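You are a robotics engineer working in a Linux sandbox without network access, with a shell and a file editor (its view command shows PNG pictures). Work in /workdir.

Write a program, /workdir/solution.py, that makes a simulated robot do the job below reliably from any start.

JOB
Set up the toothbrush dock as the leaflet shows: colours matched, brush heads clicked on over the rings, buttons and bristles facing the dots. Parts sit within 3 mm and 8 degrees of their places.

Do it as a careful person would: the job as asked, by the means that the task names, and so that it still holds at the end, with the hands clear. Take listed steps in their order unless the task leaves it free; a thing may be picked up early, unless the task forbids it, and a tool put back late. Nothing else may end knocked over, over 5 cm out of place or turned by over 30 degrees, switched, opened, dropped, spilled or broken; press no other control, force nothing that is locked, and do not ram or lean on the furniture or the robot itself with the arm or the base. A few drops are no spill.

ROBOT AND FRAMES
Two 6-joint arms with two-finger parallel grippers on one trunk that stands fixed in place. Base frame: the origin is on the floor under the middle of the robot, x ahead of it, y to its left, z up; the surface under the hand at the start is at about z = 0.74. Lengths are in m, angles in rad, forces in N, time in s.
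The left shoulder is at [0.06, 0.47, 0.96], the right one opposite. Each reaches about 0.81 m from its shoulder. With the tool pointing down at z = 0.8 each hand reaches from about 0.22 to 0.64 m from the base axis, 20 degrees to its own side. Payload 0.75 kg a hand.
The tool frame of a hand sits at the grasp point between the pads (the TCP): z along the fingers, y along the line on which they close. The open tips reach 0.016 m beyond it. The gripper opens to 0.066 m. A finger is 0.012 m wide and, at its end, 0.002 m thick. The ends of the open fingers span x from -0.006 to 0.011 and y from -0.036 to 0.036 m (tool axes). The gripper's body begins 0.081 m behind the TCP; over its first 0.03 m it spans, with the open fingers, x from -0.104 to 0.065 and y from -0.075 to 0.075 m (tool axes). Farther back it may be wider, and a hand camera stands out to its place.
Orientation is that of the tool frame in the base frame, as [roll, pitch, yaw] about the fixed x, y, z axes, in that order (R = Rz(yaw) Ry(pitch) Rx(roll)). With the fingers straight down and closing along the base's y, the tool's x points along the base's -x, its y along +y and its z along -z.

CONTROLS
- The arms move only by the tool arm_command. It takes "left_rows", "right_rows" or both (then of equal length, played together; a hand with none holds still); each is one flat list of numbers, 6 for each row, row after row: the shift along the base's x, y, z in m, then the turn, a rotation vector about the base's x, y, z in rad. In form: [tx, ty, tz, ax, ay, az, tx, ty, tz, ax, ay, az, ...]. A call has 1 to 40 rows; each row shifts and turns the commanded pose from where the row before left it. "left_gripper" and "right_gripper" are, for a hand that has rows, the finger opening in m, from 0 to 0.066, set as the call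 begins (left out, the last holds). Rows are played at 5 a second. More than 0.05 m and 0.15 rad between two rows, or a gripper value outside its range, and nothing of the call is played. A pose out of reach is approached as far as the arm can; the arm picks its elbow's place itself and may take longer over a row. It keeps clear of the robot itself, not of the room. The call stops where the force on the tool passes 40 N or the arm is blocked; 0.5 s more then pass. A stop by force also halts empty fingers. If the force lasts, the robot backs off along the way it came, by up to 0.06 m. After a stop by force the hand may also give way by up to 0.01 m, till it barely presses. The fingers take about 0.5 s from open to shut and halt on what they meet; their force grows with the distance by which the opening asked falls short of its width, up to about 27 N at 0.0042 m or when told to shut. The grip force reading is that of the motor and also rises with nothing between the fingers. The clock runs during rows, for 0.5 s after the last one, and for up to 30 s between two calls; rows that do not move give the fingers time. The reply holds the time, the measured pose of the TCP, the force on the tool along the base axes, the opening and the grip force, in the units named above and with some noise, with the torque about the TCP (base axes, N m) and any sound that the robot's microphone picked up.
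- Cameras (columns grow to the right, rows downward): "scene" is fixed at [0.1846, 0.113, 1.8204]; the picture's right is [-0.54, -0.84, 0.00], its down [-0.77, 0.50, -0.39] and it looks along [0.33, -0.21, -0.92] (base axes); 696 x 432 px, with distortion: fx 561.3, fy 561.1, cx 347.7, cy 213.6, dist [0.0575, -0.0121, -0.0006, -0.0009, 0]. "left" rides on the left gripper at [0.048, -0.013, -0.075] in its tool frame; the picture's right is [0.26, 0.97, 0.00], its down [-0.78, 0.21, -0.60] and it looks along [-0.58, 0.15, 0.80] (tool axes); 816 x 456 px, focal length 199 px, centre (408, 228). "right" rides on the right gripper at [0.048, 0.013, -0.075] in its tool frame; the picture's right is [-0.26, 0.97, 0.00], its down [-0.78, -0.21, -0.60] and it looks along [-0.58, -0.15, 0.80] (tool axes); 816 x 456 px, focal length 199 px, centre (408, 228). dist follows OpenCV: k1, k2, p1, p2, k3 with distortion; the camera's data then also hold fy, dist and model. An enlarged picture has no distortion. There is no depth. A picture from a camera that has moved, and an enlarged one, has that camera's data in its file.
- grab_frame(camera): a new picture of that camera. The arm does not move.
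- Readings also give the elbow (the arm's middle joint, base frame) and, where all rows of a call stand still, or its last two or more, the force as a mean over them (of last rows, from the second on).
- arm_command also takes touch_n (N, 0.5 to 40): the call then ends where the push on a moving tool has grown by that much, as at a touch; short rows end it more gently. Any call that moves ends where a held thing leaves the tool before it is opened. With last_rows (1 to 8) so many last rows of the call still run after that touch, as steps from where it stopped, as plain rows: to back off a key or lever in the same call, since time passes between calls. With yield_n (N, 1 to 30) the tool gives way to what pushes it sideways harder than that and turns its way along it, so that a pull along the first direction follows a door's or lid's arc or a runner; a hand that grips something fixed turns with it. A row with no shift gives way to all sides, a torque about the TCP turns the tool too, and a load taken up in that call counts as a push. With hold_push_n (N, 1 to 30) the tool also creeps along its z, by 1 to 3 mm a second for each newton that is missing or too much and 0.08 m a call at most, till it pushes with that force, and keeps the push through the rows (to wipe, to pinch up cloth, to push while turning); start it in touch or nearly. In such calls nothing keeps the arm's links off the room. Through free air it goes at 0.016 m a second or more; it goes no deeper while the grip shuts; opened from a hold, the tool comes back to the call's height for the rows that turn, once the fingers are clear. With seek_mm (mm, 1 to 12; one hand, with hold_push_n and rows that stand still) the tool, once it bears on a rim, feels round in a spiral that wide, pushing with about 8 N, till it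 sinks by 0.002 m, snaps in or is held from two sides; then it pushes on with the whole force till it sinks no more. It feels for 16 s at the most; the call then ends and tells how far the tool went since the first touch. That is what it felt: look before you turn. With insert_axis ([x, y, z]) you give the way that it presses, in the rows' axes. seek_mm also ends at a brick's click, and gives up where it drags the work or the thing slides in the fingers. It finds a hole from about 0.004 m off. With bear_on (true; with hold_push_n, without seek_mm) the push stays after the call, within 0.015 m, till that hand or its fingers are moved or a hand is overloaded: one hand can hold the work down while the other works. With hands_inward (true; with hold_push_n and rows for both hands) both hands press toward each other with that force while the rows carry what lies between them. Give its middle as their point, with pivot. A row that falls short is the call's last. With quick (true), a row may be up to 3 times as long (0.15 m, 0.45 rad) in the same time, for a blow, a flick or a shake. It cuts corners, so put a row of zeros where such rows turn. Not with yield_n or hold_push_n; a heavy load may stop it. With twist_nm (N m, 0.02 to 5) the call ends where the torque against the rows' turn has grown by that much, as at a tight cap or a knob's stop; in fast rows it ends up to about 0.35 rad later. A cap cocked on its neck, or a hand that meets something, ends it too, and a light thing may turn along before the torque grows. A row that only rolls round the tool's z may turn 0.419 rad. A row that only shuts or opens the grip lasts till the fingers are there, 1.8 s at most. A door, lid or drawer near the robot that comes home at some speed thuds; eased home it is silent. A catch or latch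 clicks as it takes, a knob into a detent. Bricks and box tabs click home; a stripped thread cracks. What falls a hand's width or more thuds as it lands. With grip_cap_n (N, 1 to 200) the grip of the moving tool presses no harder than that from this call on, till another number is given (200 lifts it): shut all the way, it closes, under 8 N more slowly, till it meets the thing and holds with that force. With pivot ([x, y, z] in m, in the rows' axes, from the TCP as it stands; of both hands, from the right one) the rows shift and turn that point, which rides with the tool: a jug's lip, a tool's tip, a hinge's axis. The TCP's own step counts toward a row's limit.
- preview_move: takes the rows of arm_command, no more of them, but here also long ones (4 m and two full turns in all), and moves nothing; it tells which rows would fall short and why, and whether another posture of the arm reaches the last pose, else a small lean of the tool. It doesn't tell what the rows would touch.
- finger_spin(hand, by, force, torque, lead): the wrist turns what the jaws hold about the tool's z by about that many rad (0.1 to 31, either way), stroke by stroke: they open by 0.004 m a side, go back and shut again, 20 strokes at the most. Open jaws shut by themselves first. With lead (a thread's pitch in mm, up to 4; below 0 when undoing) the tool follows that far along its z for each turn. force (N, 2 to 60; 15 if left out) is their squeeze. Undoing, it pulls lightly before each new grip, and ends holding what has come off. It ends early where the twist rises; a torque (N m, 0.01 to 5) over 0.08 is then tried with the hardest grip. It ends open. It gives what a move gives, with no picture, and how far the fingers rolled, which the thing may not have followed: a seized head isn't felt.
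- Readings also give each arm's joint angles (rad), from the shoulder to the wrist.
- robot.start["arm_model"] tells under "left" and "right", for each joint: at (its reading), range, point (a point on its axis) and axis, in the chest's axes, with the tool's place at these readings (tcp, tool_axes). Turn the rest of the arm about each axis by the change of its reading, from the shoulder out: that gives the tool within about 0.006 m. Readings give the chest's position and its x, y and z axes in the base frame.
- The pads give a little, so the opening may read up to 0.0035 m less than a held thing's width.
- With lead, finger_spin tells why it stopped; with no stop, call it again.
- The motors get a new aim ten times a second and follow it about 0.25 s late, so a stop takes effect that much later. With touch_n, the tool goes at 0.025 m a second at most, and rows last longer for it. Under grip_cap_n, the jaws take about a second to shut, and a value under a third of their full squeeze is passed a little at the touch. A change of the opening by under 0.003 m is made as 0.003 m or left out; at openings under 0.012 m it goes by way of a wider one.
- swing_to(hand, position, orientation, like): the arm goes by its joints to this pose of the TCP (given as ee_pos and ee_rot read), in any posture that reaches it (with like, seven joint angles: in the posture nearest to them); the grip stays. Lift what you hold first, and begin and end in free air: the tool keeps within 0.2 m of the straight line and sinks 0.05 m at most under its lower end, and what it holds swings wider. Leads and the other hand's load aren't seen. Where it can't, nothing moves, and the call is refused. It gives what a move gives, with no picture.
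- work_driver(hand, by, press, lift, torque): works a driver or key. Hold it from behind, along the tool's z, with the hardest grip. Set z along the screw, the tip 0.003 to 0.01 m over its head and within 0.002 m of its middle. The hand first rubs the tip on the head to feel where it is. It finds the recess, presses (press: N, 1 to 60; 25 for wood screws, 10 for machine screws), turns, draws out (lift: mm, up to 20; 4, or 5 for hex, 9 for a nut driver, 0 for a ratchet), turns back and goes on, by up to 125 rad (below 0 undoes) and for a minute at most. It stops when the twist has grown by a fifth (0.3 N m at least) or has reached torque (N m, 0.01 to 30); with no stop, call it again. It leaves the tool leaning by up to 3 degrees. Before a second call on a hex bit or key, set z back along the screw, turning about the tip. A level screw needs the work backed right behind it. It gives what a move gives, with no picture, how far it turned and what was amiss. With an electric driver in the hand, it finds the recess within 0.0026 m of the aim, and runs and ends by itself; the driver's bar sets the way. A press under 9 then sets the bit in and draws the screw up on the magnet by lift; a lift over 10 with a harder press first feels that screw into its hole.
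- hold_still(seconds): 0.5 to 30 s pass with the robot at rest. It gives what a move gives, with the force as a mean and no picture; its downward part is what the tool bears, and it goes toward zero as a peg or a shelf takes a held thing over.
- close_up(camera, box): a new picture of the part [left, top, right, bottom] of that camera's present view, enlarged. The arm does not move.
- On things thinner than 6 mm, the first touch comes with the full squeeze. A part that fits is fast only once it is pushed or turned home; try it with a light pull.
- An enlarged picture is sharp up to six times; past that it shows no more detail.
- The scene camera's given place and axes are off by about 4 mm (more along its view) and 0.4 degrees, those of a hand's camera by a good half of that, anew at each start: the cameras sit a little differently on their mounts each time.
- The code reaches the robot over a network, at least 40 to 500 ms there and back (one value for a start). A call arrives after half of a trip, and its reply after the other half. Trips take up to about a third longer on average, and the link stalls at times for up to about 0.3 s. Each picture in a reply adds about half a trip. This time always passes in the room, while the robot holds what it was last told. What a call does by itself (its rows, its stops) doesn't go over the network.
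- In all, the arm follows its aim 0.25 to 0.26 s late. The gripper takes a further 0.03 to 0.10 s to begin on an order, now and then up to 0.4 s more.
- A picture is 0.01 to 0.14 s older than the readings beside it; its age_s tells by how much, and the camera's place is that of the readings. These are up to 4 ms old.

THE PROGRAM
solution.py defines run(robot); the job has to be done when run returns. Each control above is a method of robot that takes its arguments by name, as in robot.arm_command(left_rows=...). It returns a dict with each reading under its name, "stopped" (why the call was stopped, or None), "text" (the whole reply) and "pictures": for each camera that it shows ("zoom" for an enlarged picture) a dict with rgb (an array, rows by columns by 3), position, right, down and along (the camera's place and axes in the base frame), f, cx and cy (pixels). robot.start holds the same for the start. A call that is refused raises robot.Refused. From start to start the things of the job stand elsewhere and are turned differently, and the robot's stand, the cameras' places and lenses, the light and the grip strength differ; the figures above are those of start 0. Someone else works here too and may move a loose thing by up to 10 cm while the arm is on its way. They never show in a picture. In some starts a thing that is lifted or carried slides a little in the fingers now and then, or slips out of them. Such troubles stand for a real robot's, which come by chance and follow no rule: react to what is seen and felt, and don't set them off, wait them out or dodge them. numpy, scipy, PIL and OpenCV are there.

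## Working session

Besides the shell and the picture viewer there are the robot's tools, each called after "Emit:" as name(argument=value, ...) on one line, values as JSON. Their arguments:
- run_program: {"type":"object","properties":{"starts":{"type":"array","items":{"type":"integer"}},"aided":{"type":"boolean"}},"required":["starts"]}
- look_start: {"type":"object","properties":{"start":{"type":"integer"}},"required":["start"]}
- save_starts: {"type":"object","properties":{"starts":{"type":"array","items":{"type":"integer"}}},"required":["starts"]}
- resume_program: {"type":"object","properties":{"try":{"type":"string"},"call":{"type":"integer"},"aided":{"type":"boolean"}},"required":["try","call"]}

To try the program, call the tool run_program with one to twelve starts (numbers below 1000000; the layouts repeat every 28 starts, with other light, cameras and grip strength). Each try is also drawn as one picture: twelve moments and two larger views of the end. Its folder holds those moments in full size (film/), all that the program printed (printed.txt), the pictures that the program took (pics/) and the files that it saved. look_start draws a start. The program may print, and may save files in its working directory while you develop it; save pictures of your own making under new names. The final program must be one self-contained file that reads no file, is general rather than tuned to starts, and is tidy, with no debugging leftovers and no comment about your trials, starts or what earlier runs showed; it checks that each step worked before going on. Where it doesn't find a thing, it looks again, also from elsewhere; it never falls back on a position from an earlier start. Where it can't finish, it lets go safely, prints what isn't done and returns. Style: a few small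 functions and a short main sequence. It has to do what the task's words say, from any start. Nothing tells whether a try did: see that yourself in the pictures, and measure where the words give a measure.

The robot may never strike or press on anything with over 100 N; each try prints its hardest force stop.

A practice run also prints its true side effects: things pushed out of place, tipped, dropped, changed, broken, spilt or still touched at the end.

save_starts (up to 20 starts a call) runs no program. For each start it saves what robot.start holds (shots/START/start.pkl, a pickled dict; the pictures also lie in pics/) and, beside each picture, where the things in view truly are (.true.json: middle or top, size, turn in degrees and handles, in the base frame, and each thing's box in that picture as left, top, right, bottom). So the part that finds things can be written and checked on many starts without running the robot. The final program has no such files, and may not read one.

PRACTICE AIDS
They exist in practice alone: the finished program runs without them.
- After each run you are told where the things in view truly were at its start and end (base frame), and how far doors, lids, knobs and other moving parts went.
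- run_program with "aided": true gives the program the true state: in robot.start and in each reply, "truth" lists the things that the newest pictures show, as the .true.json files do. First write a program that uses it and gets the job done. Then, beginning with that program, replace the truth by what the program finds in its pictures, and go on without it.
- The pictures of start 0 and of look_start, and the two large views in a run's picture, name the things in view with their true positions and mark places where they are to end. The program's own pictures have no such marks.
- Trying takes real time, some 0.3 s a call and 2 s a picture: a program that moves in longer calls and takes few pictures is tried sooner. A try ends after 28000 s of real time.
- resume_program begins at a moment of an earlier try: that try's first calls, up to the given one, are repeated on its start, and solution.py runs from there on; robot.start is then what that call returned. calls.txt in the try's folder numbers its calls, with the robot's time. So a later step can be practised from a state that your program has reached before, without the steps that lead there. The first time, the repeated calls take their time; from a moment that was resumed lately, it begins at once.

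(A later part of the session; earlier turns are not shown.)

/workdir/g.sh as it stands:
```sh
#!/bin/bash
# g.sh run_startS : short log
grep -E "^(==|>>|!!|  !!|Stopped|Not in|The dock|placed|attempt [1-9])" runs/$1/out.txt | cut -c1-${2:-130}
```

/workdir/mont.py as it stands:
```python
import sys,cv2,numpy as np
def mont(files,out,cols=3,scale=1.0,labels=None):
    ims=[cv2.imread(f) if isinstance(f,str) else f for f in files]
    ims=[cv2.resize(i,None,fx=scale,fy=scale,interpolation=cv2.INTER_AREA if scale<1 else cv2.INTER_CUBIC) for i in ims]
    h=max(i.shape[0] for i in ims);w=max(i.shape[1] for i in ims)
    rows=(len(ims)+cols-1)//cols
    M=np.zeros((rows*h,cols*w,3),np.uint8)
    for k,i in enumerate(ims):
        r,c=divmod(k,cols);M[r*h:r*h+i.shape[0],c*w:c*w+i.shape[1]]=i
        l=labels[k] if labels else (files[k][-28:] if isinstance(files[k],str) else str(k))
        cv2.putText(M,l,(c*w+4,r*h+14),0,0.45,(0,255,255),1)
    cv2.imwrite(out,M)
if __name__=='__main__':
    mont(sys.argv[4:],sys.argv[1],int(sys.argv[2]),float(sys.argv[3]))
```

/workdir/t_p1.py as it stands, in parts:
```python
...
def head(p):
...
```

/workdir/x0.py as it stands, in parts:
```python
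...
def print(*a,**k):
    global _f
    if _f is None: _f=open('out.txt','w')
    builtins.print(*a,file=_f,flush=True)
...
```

```bash
cd /workdir && python3 mont.py v/a.png 2 1 runs/031_start36/t227.jpg runs/031_start36/t229.jpg runs/031_start36/t230.jpg runs/031_start36/t231.jpg runs/031_start36/t233.jpg runs/031_start36/t234.jpg; ls runs/031_start36 | grep -v '^t[0-9]' | head -50; ls runs/031_start36/film
```

```text
calls.txt
ck051.pkl
ck116.pkl
ck166.pkl
ck199.pkl
ck235.pkl
ck282.pkl
ck322.pkl
ck359.pkl
ck395.pkl
ck431.pkl
ck467.pkl
ck525.pkl
ck565.pkl
ck610.pkl
ck680.pkl
ck746.pkl
ck784.pkl
film
film.png
fl.pkl
log.pkl
out.txt
pics
printed.txt
solution.py
00_0s.png
01_36s.png
02_72s.png
03_112s.png
04_168s.png
05_253s.png
06_406s.png
07_561s.png
08_731s.png
09_860s.png
10_1005s.png
11_1159s.png
```

View /workdir/v/a.png

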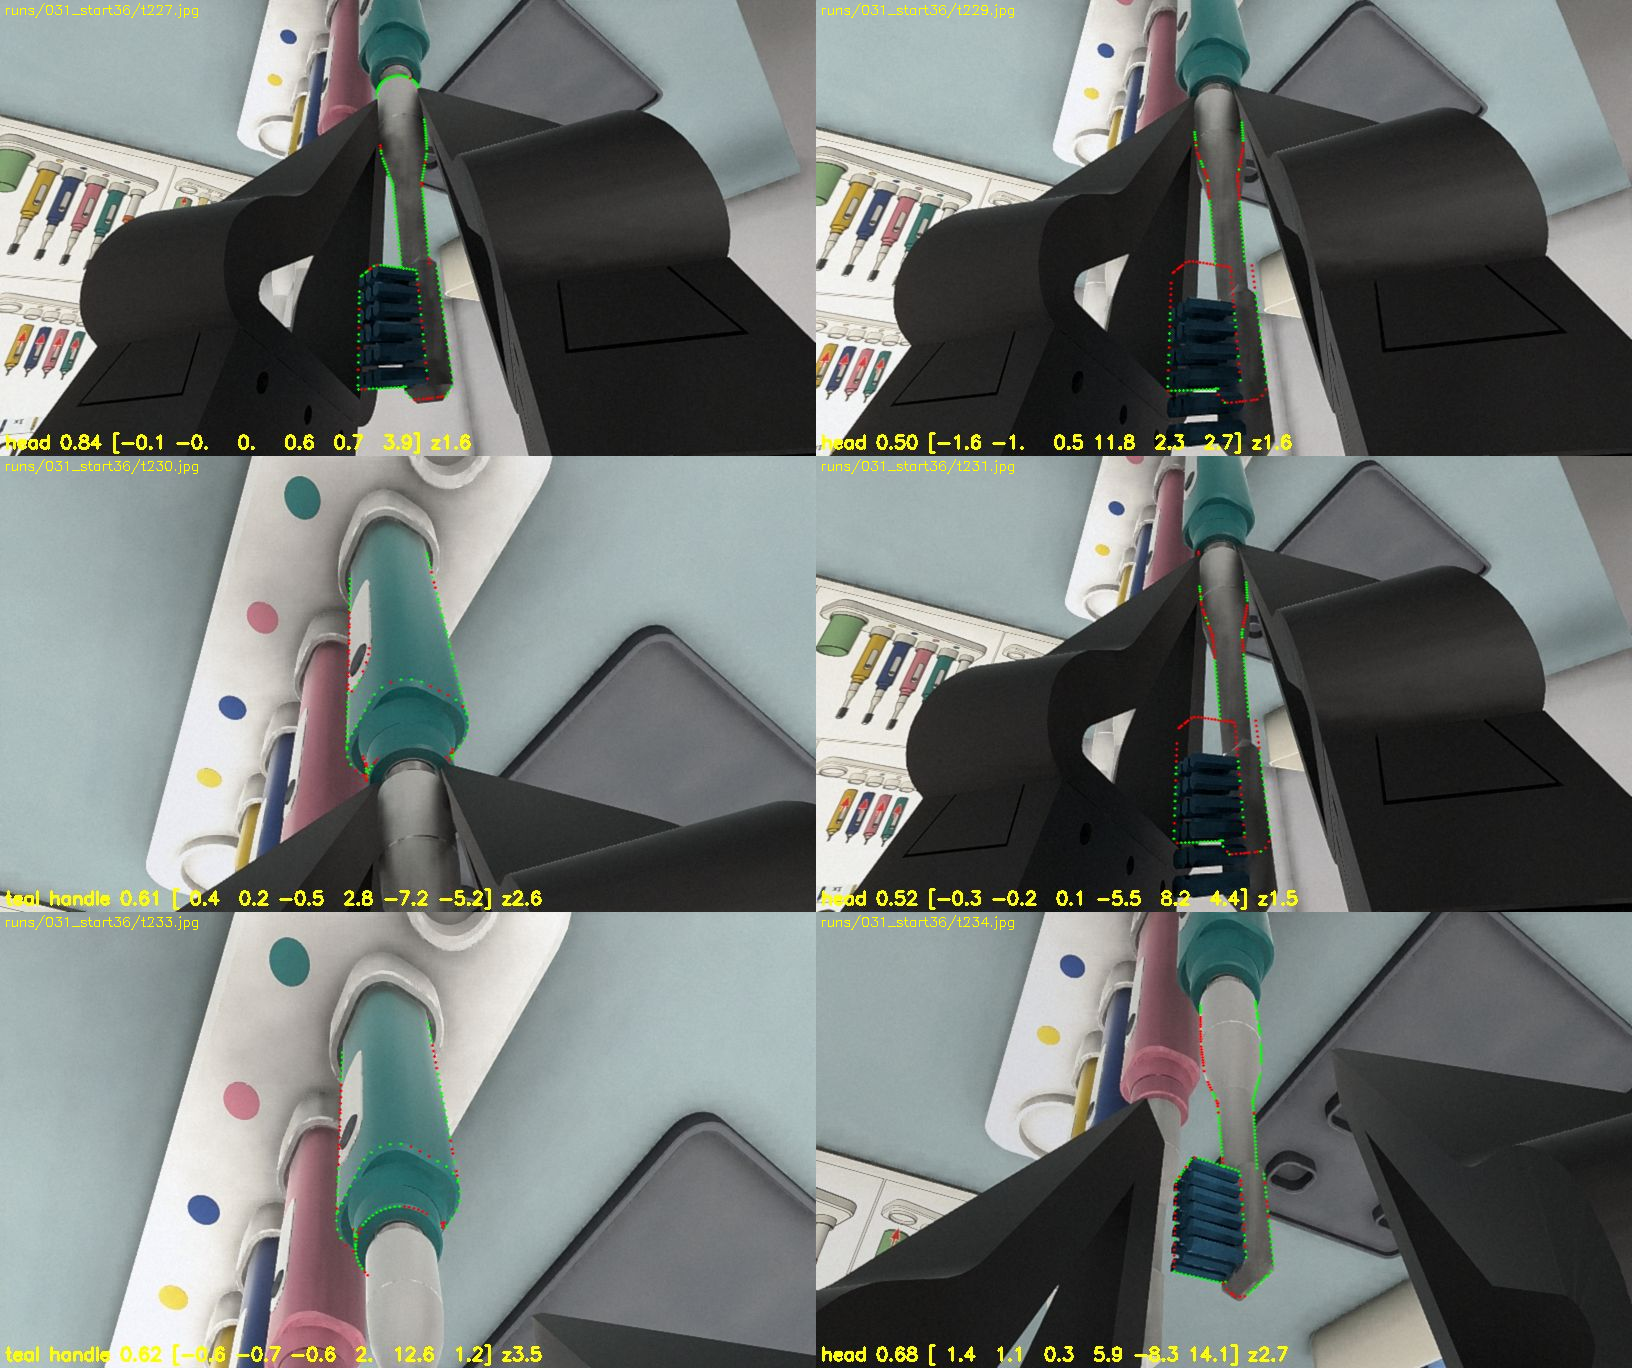

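```bash
cd /workdir && cat > t_snap.py <<'E'
import re,glob,sys
for f in sorted(glob.glob('runs/02[2-9]_*/out.txt')+glob.glob('runs/03*_*/out.txt')):
    L=open(f).read().split('\n'); out=[]; cur=[]; lean=None; snap=False
    for l in L:
        m=re.match(r'>> .*brush head.*lean (\d+)',l)
        if m: lean=m.group(1); cur=[]; snap=False
        m=re.match(r'  F (\d+) \[(.*?)\] \[(.*)\]',l)
        if m: cur.append((int(m.group(1)),float(m.group(2).split()[2]),float(m.group(3).split(',')[2])))
        if 'heard: snap' in l: snap=True
        if l.startswith('placed head') and cur:
            z16=[c[1] for c in cur if c[0]==16][:1]
            out.append('L%s F%d%s f%.0f creep %.1f'%(lean,cur[-1][0],'' if snap else ' NOSNAP',cur[max(-2,-len(cur))][2],(z16[0]-cur[max(-2,-len(cur))][1]) if z16 else 0)); cur=[]
    if out: print(f[5:-8],' | '.join(out))
E
python3 t_snap.py
```

```text
024_start3 L15 F22 f14 creep 0.3 | L15 F34 f22 creep 2.4
026_start27 L30 F31 f18 creep 2.0
027_start27 L30 F25 f14 creep 1.8 | L30 F28 f18 creep 1.6 | L15 F31 f17 creep 3.9 | L15 F34 f19 creep 4.4
028_start1 L30 F28 f16 creep 1.6 | L15 F28 f13 creep 2.2 | L15 F31 f19 creep 1.7 | L15 F28 f17 creep 1.7
028_start18 L40 F37 f21 creep 2.6 | L40 F28 f18 creep 1.0 | L30 F34 f20 creep 3.4 | L30 F28 f15 creep 1.4
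030_start1 L30 F25 f14 creep 0.9 | L15 F25 f14 creep 0.0 | L15 F31 f18 creep 0.7 | L15 F31 f18 creep 0.7
031_start36 L40 F34 f20 creep 1.4 | L30 F25 f15 creep 0.7 | L30 F37 f22 creep 2.1 | L15 F46 NOSNAP f27 creep 8.4
031_start44 L30 F25 f13 creep 1.2 | L30 F31 f20 creep 1.4 | L30 F31 f21 creep 2.0 | L30 F34 f22 creep 2.4
031_start45 L15 F28 f15 creep 1.2 | L15 F31 f18 creep 1.1 | L15 F28 f17 creep 0.6 | L15 F37 f18 creep 4.6
031_start49 L15 F31 f19 creep 0.2 | L15 F34 f19 creep 3.3 | L30 F34 f20 creep 2.1 | L40 F31 f18 creep 1.7
031_start51 L15 F31 f17 creep 3.8 | L15 F25 f14 creep 2.5 | L0 F31 f15 creep 2.5 | L15 F25 f13 creep 0.6
031_start56 L30 F25 f14 creep 1.9 | L15 F28 f16 creep 1.9 | L15 F28 f19 creep 0.7 | L15 F31 f22 creep 1.8
```

```bash
cd /workdir && ./g.sh 031_start51 170 | grep -v "checkpoint" | sed -n 1,60p; grep -n "gripper_force\|grip force" runs/031_start36/calls.txt | head -3; head -3 runs/031_start36/calls.txt
```

```text
>> teal handle left 0.3 teal handle [ 0.   0.  82.9] lean 30
placed teal handle teal handle 0.81 [ 0.7 -0.6 -0.  -3.7 -6.  -6.2]
>> pink handle left 4.5 pink handle [  0.    0.  112.9] lean 30
placed pink handle pink handle 0.81 [-0.2 -0.4  0.3 -7.1  0.4 11.8]
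>> blue handle left 9.6 spot [ 0.   0.  82.9] lean 30
placed blue handle spot 0.87 [  2.6  -3.5  -0.2   8.1  -1.1 -15.3]
>> blue handle right 0.8 blue handle [-1.8  0.  96.7] lean 15
placed blue handle blue handle 0.82 [-0.  -0.6  0.2 -1.5  0.4 -8.6]
>> yellow handle left 9.5 spot [ 0.   0.  82.9] lean 30
placed yellow handle spot 0.93 [ 3.6 -5.4  0.5  0.9 -0.9 11.2]
>> yellow handle right 0.3 yellow handle [-0.   0.  82.9] lean 30
attempt 1 yellow handle [ 0.3  2.9 17.8  1.4 -1.9 -5. ]
attempt 2 yellow handle [  0.1   1.3   0.4 -19.5   2.9   0.4]
placed yellow handle yellow handle 0.79 [  0.3   2.    0.1  17.   -3.8 -13.5]
>> teal ring right 2.9 teal ring [-2.6  1.5 18.4] lean 30
!! LOST the teal ring is not where it was
>> teal ring right 4.1 teal ring [ 0.3  0.1 18. ] lean 15
placed teal ring teal ring 0.54 [ -0.7  -0.4   1.1 -11.1  17.8  -0.6]
>> pink ring right 2.4 pink ring [ 1.5 -2.6 18.4] lean 30
placed pink ring pink ring 0.96 [ 0.2 -0.3  0.2  2.7 -0.7  0.4]
>> blue ring right 2.5 blue ring [-0.3  0.1 18. ] lean 15
!! RETRY the fingers did not close on the blue ring
>> blue ring right 2.5 blue ring [ 0.2 -0.1 18. ] lean 15
!! RETRY the fingers did not close on the blue ring
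>> blue ring right 3.0 blue ring [ 0.3  0.  18. ] lean 15
!! RETRY the fingers did not close on the blue ring
>> blue ring right 3.7 blue ring [-4.4  2.5 18. ] lean 40
!! RETRY the fingers did not close on the blue ring
>> blue ring right 3.9 blue ring [ 7.1  1.9 16.1] lean 20
!! RETRY the fingers did not close on the blue ring
>> blue ring right 4.2 blue ring [ 0.2  0.1 18. ] lean 15
  !! c530 right ['stops so far: 1, the hardest at 43 N', 'stopped in row 1 (right hand): the force on the tool passed its limit at 43 N (the readings are from after the s
!! RETRY stopped in row 1 (right hand): the force on the tool passed its limit at 43 N (the readings are from after the stop); the commanded pose is now the measured one
>> blue ring right 4.4 blue ring [-7.1  1.9 16.1] lean 20
  !! c531 right ['stops so far: 1, the hardest at 43 N'] None
  !! c533 right ['stops so far: 1, the hardest at 43 N'] None
  !! c535 right ['stops so far: 1, the hardest at 43 N'] None
  !! c537 right ['stops so far: 1, the hardest at 43 N'] None
  !! c539 right ['stops so far: 1, the hardest at 43 N'] None
  !! c540 right ['stops so far: 1, the hardest at 43 N'] None
  !! c541 right ['stops so far: 1, the hardest at 43 N'] None
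!! RETRY the fingers did not close on the blue ring
>> blue ring right 5.1 blue ring [-0.2  0.2 18. ] lean 15
  !! c542 right ['stops so far: 1, the hardest at 43 N'] None
  !! c544 right ['stops so far: 1, the hardest at 43 N'] None
  !! c547 right ['stops so far: 1, the hardest at 43 N'] None
  !! c549 right ['stops so far: 1, the hardest at 43 N'] None
  !! c551 right ['stops so far: 1, the hardest at 43 N'] None
  !! c552 right ['stops so far: 1, the hardest at 43 N'] None
  !! c553 right ['stops so far: 1, the hardest at 43 N'] None
  !! c554 right ['stops so far: 1, the hardest at 43 N'] None
  !! c555 right ['stops so far: 1, the hardest at 43 N'] None
!! RETRY the fingers did not get round the blue ring
>> blue ring right 5.6 blue ring [-1.5  2.6 18.4] lean 30
  !! c557 right ['stops so far: 1, the hardest at 43 N'] None
  !! c559 right ['stops so far: 1, the hardest at 43 N'] None
  !! c562 right ['stops so far: 1, the hardest at 43 N'] None
  !! c564 right ['stops so far: 1, the hardest at 43 N'] None
  !! c566 right ['stops so far: 1, the hardest at 43 N'] None
  !! c567 right ['stops so far: 1, the hardest at 43 N'] None
1 0.3 s close_up
2 0.7 s close_up
3 4.4 s arm_command
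```

```bash
cd /workdir && n=$(grep -n ">> teal ring" runs/031_start51/out.txt | head -1 | cut -d: -f1); sed -n "$n,+260p" runs/031_start51/out.txt | grep -v "stops so far: ., the hardest at .. N'\] None" | grep -v "^  h " | cut -c1-150 | head -170
```

```text
>> teal ring right 2.9 teal ring [-2.6  1.5 18.4] lean 30
  t125 c389 teal ring 0.91 [ 0.2 -1.   5.4 -3.  -1.3 -0. ] z6.0 
  t126 c391 teal ring 0.00 [0. 0. 0. 0. 0. 0.] z6.0 
!! LOST the teal ring is not where it was
  t127 c395 teal ring OK 80/107/107 col 0.79 z6.0 at [ 356.3 -477.9  742.1] yaw -0 tilt 0 lead 53 
>> teal ring right 4.1 teal ring [ 0.3  0.1 18. ] lean 15
  t128 c397 teal ring 0.90 [-0.9  0.6  5.8 -3.6  1.4 -0. ] z6.0 
  t129 c399 teal ring 0.94 [-0.4  0.  -0.2 -1.1  2.7 -0.2] z6.0 
  t130 c401 teal ring 0.95 [ 0.4  0.4  0.3  1.  -1.1 -0. ] z6.0 
  t131 c403 teal ring 0.96 [ 0.2  0.6  0.   5.6  2.8 -0.2] z6.0 
pick miss [0.2 1.4 0. ]
pick miss [-0.2  0.6  0.5]
width 15.8 17.5
  t132 c407 teal ring 0.83 [  0.6  -0.    0.2  -3.7 -12.    0. ] z5.3 
  > 2.5 teal ring
  t133 c409 teal ring 0.81 [ 0.   0.  -0.1 -1.  -2.6 -0. ] z5.3 
  t134 c410 teal handle 0.77 [  0.4  -1.    0.1  -3.2   1.5 -16.7] z3.3 
  t135 c413 teal ring 0.86 [-0.  -0.   0.  -1.8 -1.4  0. ] z5.3 
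  t136 c414 teal handle 0.76 [ -0.    0.3  -0.1  -0.4   0.2 -15.5] z3.0 
  t137 c425 teal ring 0.95 [-0.3 -0.3  0.4  0.7 13.6  0. ] z5.3 
  t138 c426 teal handle 0.79 [  0.2   0.3  -0.7  -4.8  10.8 -12.8] z2.4 
attempt 0 teal ring [ 0.2 -0.2  0.6  9.1 -3.5 -2.4]
  t139 c430 teal handle 0.76 [ -0.2  -0.2   0.3   5.1 -10.3 -15.4] z3.2 
  t140 c431 teal ring 0.54 [ -0.7  -0.4   1.1 -11.1  17.8  -0.6] z6.0 
placed teal ring teal ring 0.54 [ -0.7  -0.4   1.1 -11.1  17.8  -0.6]
== checkpoint 431 teal ring 1157
>> pink ring right 2.4 pink ring [ 1.5 -2.6 18.4] lean 30
  t141 c433 pink ring 0.86 [ 2.   1.2  1.1  0.9 -1.9  0.1] z6.0 
  t142 c435 pink ring 0.94 [-0.2 -0.  -0.5  0.1 -0.8  0.3] z6.0 
  t143 c437 pink ring 0.89 [0.  0.2 0.2 4.9 1.6 0.2] z6.0 
  t144 c439 pink ring 0.82 [-0.3  0.1 -0.5 16.2  6.1  0.3] z6.0 
pick miss [-1.5 -0.9  0.7]
pick miss [-0.1 -0.6 -0. ]
width 16.5 17.5
  t145 c443 pink ring 0.90 [-0.1  0.2  0.5 -7.2 -5.5 -0.1] z5.5 
  > 2.0 pink ring
  t146 c445 pink ring 0.88 [-0.1 -0.   0.   0.5  2.4  0. ] z5.6 
  t147 c446 pink handle 0.80 [ 0.1 -1.6 -0.  -3.2 -0.6  6.7] z2.6 
  t148 c449 pink ring 0.88 [-0.  -0.   0.  -1.4 -0.6 -0. ] z5.6 
  t149 c450 pink handle 0.80 [ 0.   0.1 -0.2 -2.1  0.5  0.3] z2.2 
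  t150 c461 pink ring 1.00 [ 0.4  0.3 -0.3  7.  -6.6  0.1] z5.6 
  t151 c462 pink handle 0.86 [ 0.2  0.2 -0.5 -3.5  5.8  1.7] z1.8 
attempt 0 pink ring [  0.6  -0.1  -0.1  14.4 -21.1   4.8]
  t152 c466 pink handle 0.91 [-0.2 -0.3  0.3  3.7 -5.7  0.4] z2.4 
  t153 c467 pink ring 0.96 [ 0.2 -0.3  0.2  2.7 -0.7  0.4] z6.0 
placed pink ring pink ring 0.96 [ 0.2 -0.3  0.2  2.7 -0.7  0.4]
== checkpoint 467 pink ring 1211
>> blue ring right 2.5 blue ring [-0.3  0.1 18. ] lean 15
  t154 c469 blue ring 0.76 [ 1.   2.3  4.5 -1.9  0.7 -0. ] z6.0 
  t155 c471 blue ring 0.95 [ 0.5 -0.3  1.4  0.6 -3.8 -0.5] z6.0 
  t156 c473 blue ring 0.92 [-0.1 -0.2 -0.2  1.9  1.2 -0.3] z6.0 
  t157 c475 blue ring 0.91 [-0.1  0.2 -0.2 -0.8 -2.6 -0.3] z6.0 
pick miss [-1.6 -0.3  0.2]
pick miss [ 0.3  0.4 -0.3]
width 22.4 17.5
!! RETRY the fingers did not close on the blue ring
>> blue ring right 2.5 blue ring [ 0.2 -0.1 18. ] lean 15
  t158 c480 blue ring 0.71 [-1.7 -3.2  0.3  3.3  4.6 -0. ] z6.0 
  t159 c482 blue ring 0.82 [ 0.1  0.1  0.1 -1.5  5.1 -0.1] z6.0 
  t160 c484 blue ring 0.85 [-0.1 -0.  -0.3 -2.1  1.5 -0.1] z6.0 
  t161 c486 blue ring 0.86 [ 0.2  0.1  0.3  1.9 -0.1 -0.5] z6.0 
pick miss [0.7 0.1 0.4]
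width 24.1 17.5
!! RETRY the fingers did not close on the blue ring
>> blue ring right 3.0 blue ring [ 0.3  0.  18. ] lean 15
  t162 c490 blue ring 0.81 [ 0.5 -4.   0.  -2.4  0.   0. ] z6.0 
  t163 c492 blue ring 0.89 [ 0.1 -0.  -0.3 -2.1  1.1 -0.2] z6.0 
  t164 c494 blue ring 0.93 [ 0.5 -0.2  0.  -1.  -3.5 -0.2] z6.0 
  t165 c496 blue ring 0.90 [-0.  -0.   0.1 -1.9 -0.3 -0.4] z6.0 
pick miss [0.4 0.  0.7]
width 20.1 17.5
!! RETRY the fingers did not close on the blue ring
>> blue ring right 3.7 blue ring [-4.4  2.5 18. ] lean 40
  t166 c500 blue ring 0.74 [ 0.3 -0.8 -0.6 -1.5 -3.8  0.3] z6.0 
  t167 c502 blue ring 0.71 [-0.2  0.5 -0.1 -0.9 -4.4  0.1] z6.0 
  t168 c503 tray 0.26 [-0.2 -4.8  1.7  0.3  0.2  3.7] z1.0 
rim 7.2
rim now 7.2
  t169 c505 blue ring 0.62 [ 0.2 -0.1  0.1 -2.5 -4.9 -0.1] z6.0 
  t170 c507 blue ring 0.54 [ 0.1  0.1  0.1 -5.9 -6.7 -0.2] z6.0 
pick miss [ 0.2 -0.   0.6]
width 21.8 17.5
!! RETRY the fingers did not close on the blue ring
>> blue ring right 3.9 blue ring [ 7.1  1.9 16.1] lean 20
  t171 c511 blue ring 0.55 [ 1.9 -2.8  1.2  0.6  0.1 -0.1] z6.0 
  t172 c513 blue ring 0.99 [-0.1 -0.3 -0.5 -9.8  4.1 -0.5] z6.0 
  t173 c514 tray 0.37 [ 1.5 -4.2 -0.4  0.1 -0.1 -0.6] z1.0 
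rim 6.7
rim now 6.7
  t174 c516 blue ring 0.99 [ 0.   0.  -0.  -4.6 -2.7  0. ] z6.0 
  t175 c518 blue ring 0.82 [ 0.  -0.  -0.4  4.  -0.   0.4] z6.0 
pick miss [-0.2 -0.5 -0.9]
width 22.1 17.5
!! RETRY the fingers did not close on the blue ring
>> blue ring right 4.2 blue ring [ 0.2  0.1 18. ] lean 15
  t176 c522 blue ring 0.79 [-0.6 -3.1  0.4  9.8  4.1  0. ] z6.0 
  t177 c524 blue ring 0.97 [-0.1  0.3 -0.4  8.8 12.2 -0.6] z6.0 
  t178 c525 tray 0.52 [ -3.3 -11.2  -1.9  -0.2  -0.6  -6.1] z1.0 
rim 7.0
rim now 4.6
  t179 c527 blue ring 0.98 [ 0.1 -0.2 -0.1  2.7  2.8 -0.6] z6.0 
  t180 c529 blue ring 0.97 [ 0.9  0.  -0.4  1.5  0.3 -0.3] z6.0 
pick miss [ 1.6  1.6 -4.2]
  !! c530 right ['stops so far: 1, the hardest at 43 N', 'stopped in row 1 (right hand): the force on the tool passed its limit at 43 N (the readings 
!! RETRY stopped in row 1 (right hand): the force on the tool passed its limit at 43 N (the readings are from after the stop); the commanded pose is n
>> blue ring right 4.4 blue ring [-7.1  1.9 16.1] lean 20
  t181 c532 blue ring 0.56 [ 0.   3.1  1.2 -1.4 -6.3 -0. ] z6.0 
  t182 c534 blue ring 0.99 [ 0.2  0.1 -0.1  5.1 -6.2  0.1] z6.0 
  t183 c536 blue ring 0.98 [ 0.3  0.  -0.   1.3  2.  -0. ] z6.0 
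  t184 c538 blue ring 0.99 [ 0.3  0.4 -0.2 -4.2  2.8 -0. ] z6.0 
pick miss [-1.3 -0.2  0.6]
pick miss [-0.1  0.5  0.4]
width 21.5 17.5
!! RETRY the fingers did not close on the blue ring
>> blue ring right 5.1 blue ring [-0.2  0.2 18. ] lean 15
  t185 c543 blue ring 0.74 [ 1.  -1.9 -0.   0.6 -0.8 -0.1] z6.0 
  t186 c545 blue ring 0.89 [-0.3  0.2 -0.5  1.5  0.6 -0. ] z6.0 
  t187 c546 tray 0.55 [-0.2 -1.7 -1.1 -0.   0.3 -6.2] z1.0 
rim 2.6
rim now 3.1
  t188 c548 blue ring 0.93 [ 0.1  0.1  0.   2.4 -1.9 -0. ] z6.0 
  t189 c550 blue ring 0.94 [ 0.4  0.1 -0.3  0.5  1.8 -0.7] z6.0 
pick miss [-2.7 -0.8 -3.3]
pick miss [-1.5 -0.7 -3.2]
pick miss [-1.5 -0.6 -3.1]
pick miss [-1.6 -0.7 -3. ]
pick miss [-1.5 -0.7 -3. ]
!! RETRY the fingers did not get round the blue ring
>> blue ring right 5.6 blue ring [-1.5  2.6 18.4] lean 30
  t190 c558 blue ring 0.72 [-1.1  0.6  0.2 -3.7 -1.4  0. ] z6.0 
  t191 c560 blue ring 0.71 [-0.4  0.2 -0.3  2.3  5.2 -0. ] z6.0 
  t192 c561 tray 0.73 [-2.2  0.4  1.5 -0.4 -0.4 -5.7] z1.0 
rim 3.7
rim now 1.6
  t193 c563 blue ring 0.75 [ 0.2  0.1  0.1 -2.1  0.8  0. ] z6.0 
  t194 c565 blue ring 0.65 [ 0.4 -0.5 -0.3 -4.6 -0.3  0.2] z6.0 
pick miss [ 0.3 -3.4 -4.2]
pick miss [-0.2 -2.9 -4. ]
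pick miss [-0.4 -2.8 -3.9]
pick miss [-0.6 -2.7 -4. ]
pick miss [-0.9 -2.7 -4. ]
!! RETRY the fingers did not get round the blue ring
>> blue ring right 7.1 blue ring [ 0.3  0.  18. ] lean 15
  t195 c572 blue ring 0.88 [ 0.2 -1.1  0.9 -0.5  1.8 -0.2] z6.0 
  t196 c574 blue ring 0.94 [ 0.1  0.1 -0.   1.7  2.2 -0.1] z6.0 
  t197 c575 tray 0.53 [ -5.    0.4 -13.1  -0.2   0.9  -5.3] z1.0 
rim 7.8
rim now 14.2
  t198 c577 blue ring 0.92 [ 0.2 -0.1  0.   0.8  0.5 -0.2] z6.0 
  t199 c579 blue ring 0.93 [ 0.3 -0.2 -0.   0.4 -0.7 -0.3] z6.0 
pick miss [0.3 0.5 0.5]
width 20.1 17.5
!! RETRY the fingers did not close on the blue ring
>> blue ring right 2.2 blue ring [ 0.   3.  18.4] lean 30
  t200 c583 blue ring 0.70 [-0.  -0.9 -1.2 -2.   2.3  0.1] z6.0 
  t201 c585 blue ring 0.72 [-0.2  0.4  0.7  5.5 -6.5 -0. ] z6.0 
  t202 c587 blue ring 0.72 [ 0.3  0.1 -0.2  1.7 -1.4  0.1] z6.0 
  t203 c589 blue ring 0.65 [ 0.2 -0.5 -0.4 -2.9 -0.9  0.3] z6.0 
pick miss [-1. -5. -5.]
pick miss [-1.1 -4.  -5. ]
pick miss [-1.2 -3.8 -5.2]
pick miss [-1.2 -3.8 -5.2]
pick miss [-1.3 -3.6 -5.2]
!! RETRY the fingers did not get round the blue ring
>> blue ring right 2.4 blue ring [ 0.8 -2.9 18.4] lean 30
  t204 c597 blue ring 0.92 [ 1.8 -1.5  1.5  3.5 -1.   0. ] z6.0 
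  t205 c599 blue ring 0.95 [ 0.3  0.2 -0.4  1.3 -1.5  0.4] z6.0 
  t206 c601 blue ring 0.94 [-0.3  0.3  0.   1.3 -0.4  0.2] z6.0 
  t207 c603 blue ring 0.78 [ 0.2 -0.5 -0.1  6.8  1.2  0. ] z6.0 
pick miss [-0.8  0.3 -0.1]
```

```bash
cd /workdir && d=runs/031_start51; python3 mont.py v/a.png 3 0.75 $d/t125.jpg $d/t126.jpg $d/t140.jpg $d/t154.jpg $d/t157.jpg $d/t168.jpg $d/t178.jpg $d/t180.jpg $d/t192.jpg; grep -E "tray" $d/out.txt | head -12 | cut -c1-140; ls $d/../ | grep 031; grep -i -E "tray|ring" $d/printed.txt | tail -5 | cut -c1-200
```

```text
  t015 c48 tray OK 112/118/179 col 0.60 z1.9 at [451.8 224.  734.6] yaw 88 tilt 1 lead 106 
  t023 c58 tray maybe 73/123/183 col 0.41 z1.8 at [ 507.6 -423.3  731. ] yaw 89 tilt 1 lead 23 
  t168 c503 tray 0.26 [-0.2 -4.8  1.7  0.3  0.2  3.7] z1.0 
  t173 c514 tray 0.37 [ 1.5 -4.2 -0.4  0.1 -0.1 -0.6] z1.0 
  t178 c525 tray 0.52 [ -3.3 -11.2  -1.9  -0.2  -0.6  -6.1] z1.0 
  t187 c546 tray 0.55 [-0.2 -1.7 -1.1 -0.   0.3 -6.2] z1.0 
  t192 c561 tray 0.73 [-2.2  0.4  1.5 -0.4 -0.4 -5.7] z1.0 
  t197 c575 tray 0.53 [ -5.    0.4 -13.1  -0.2   0.9  -5.3] z1.0 
031_start36
031_start44
031_start45
031_start49
031_start51
031_start56
```

View /workdir/v/a.png

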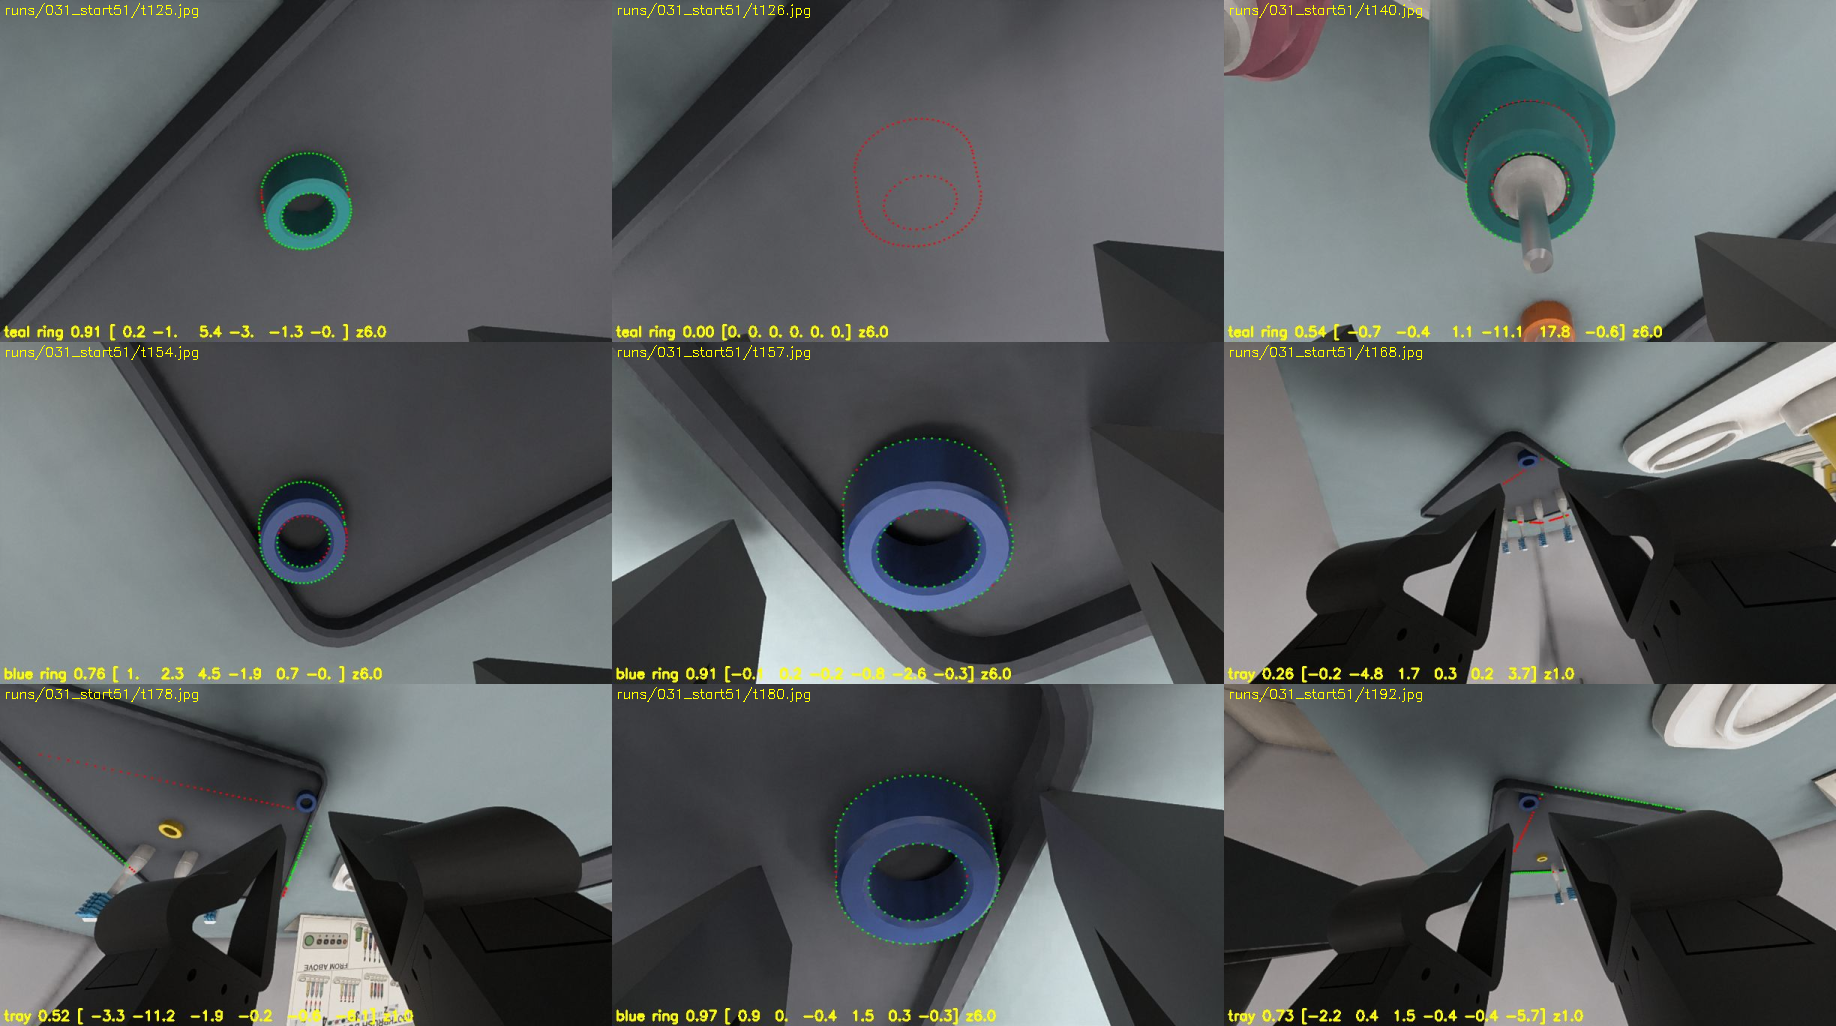

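```bash
cd /workdir && ls shots | tr '\n' ' '; cat truth.py | head -30; python3 - <<'E'
import json,glob
import numpy as np
for s in sorted(glob.glob('shots/*'),key=lambda x:int(x.split('/')[1])):
    th={}
    for f in glob.glob(s+'/pics/*.true.json'):
        d=json.load(open(f)); d=d if isinstance(d,list) else d.get('things',d)
        for t in d: th[t['name']]=t
    print(s[6:],[(n,np.round(np.array(t.get('centre',t.get('top')))*1e3).astype(int).tolist(),np.round(np.array(t['size'])*1e3).astype(int).tolist(),round(t['yaw'])) for n,t in th.items() if 'tray' in n])
E
```

```text
0 1 10 11 12 13 14 15 16 17 18 19 2 20 21 22 23 24 25 26 27 3 4 5 6 7 8 9 import json,pickle
def truth(s):
    out={}
    for c in ('scene','left','right'):
        for x in json.load(open(f'/workdir/shots/{s}/pics/000_{c}.true.json'))['things']:
            out[(x['name'],tuple(x['centre']))]=x
    return list(out.values())
0 [('handle tray', [509, 232, 748], [210, 260, 17], -87)]
1 [('brush head tray', [515, -365, 749], [210, 260, 19], -90)]
2 [('handle tray', [477, 232, 748], [210, 260, 17], -81)]
3 [('brush head tray', [465, -365, 749], [210, 260, 19], -90)]
4 [('brush head tray', [465, -415, 749], [210, 260, 19], -90)]
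5 [('brush head tray', [446, -359, 749], [210, 260, 19], -91)]
6 [('handle tray', [515, 215, 748], [210, 260, 17], -90)]
7 [('handle tray', [452, 264, 748], [210, 260, 17], -91)]
8 [('brush head tray', [468, -371, 749], [210, 260, 19], -91)]
9 [('handle tray', [450, 273, 748], [210, 260, 17], -94)]
10 [('brush head tray', [465, -365, 749], [210, 260, 19], -90)]
11 [('brush head tray', [455, -370, 749], [210, 260, 19], -89)]
12 [('brush head tray', [505, -409, 749], [210, 260, 19], -88)]
13 [('brush head tray', [515, -365, 749], [210, 260, 19], -90)]
14 [('brush head tray', [440, -308, 749], [210, 260, 19], -92)]
15 [('brush head tray', [515, -365, 749], [210, 260, 19], -90)]
16 [('handle tray', [515, 215, 748], [210, 260, 17], -90)]
17 [('handle tray', [436, 202, 748], [210, 260, 17], -105)]
18 [('handle tray', [484, 268, 748], [210, 260, 17], -93)]
19 [('handle tray', [515, 215, 748], [210, 260, 17], -90)]
20 [('handle tray', [460, 223, 748], [210, 260, 17], -91)]
21 [('brush head tray', [465, -165, 749], [210, 260, 19], -90)]
22 [('brush head tray', [465, -365, 749], [210, 260, 19], -90)]
23 []
24 [('brush head tray', [528, -414, 749], [210, 260, 19], -90)]
25 [('brush head tray', [465, -365, 749], [210, 260, 19], -90)]
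26 [('brush head tray', [465, -365, 749], [210, 260, 19], -90)]
27 [('brush head tray', [465, -365, 749], [210, 260, 19], -90)]
```

View /workdir/runs/031_start51/t023.jpg

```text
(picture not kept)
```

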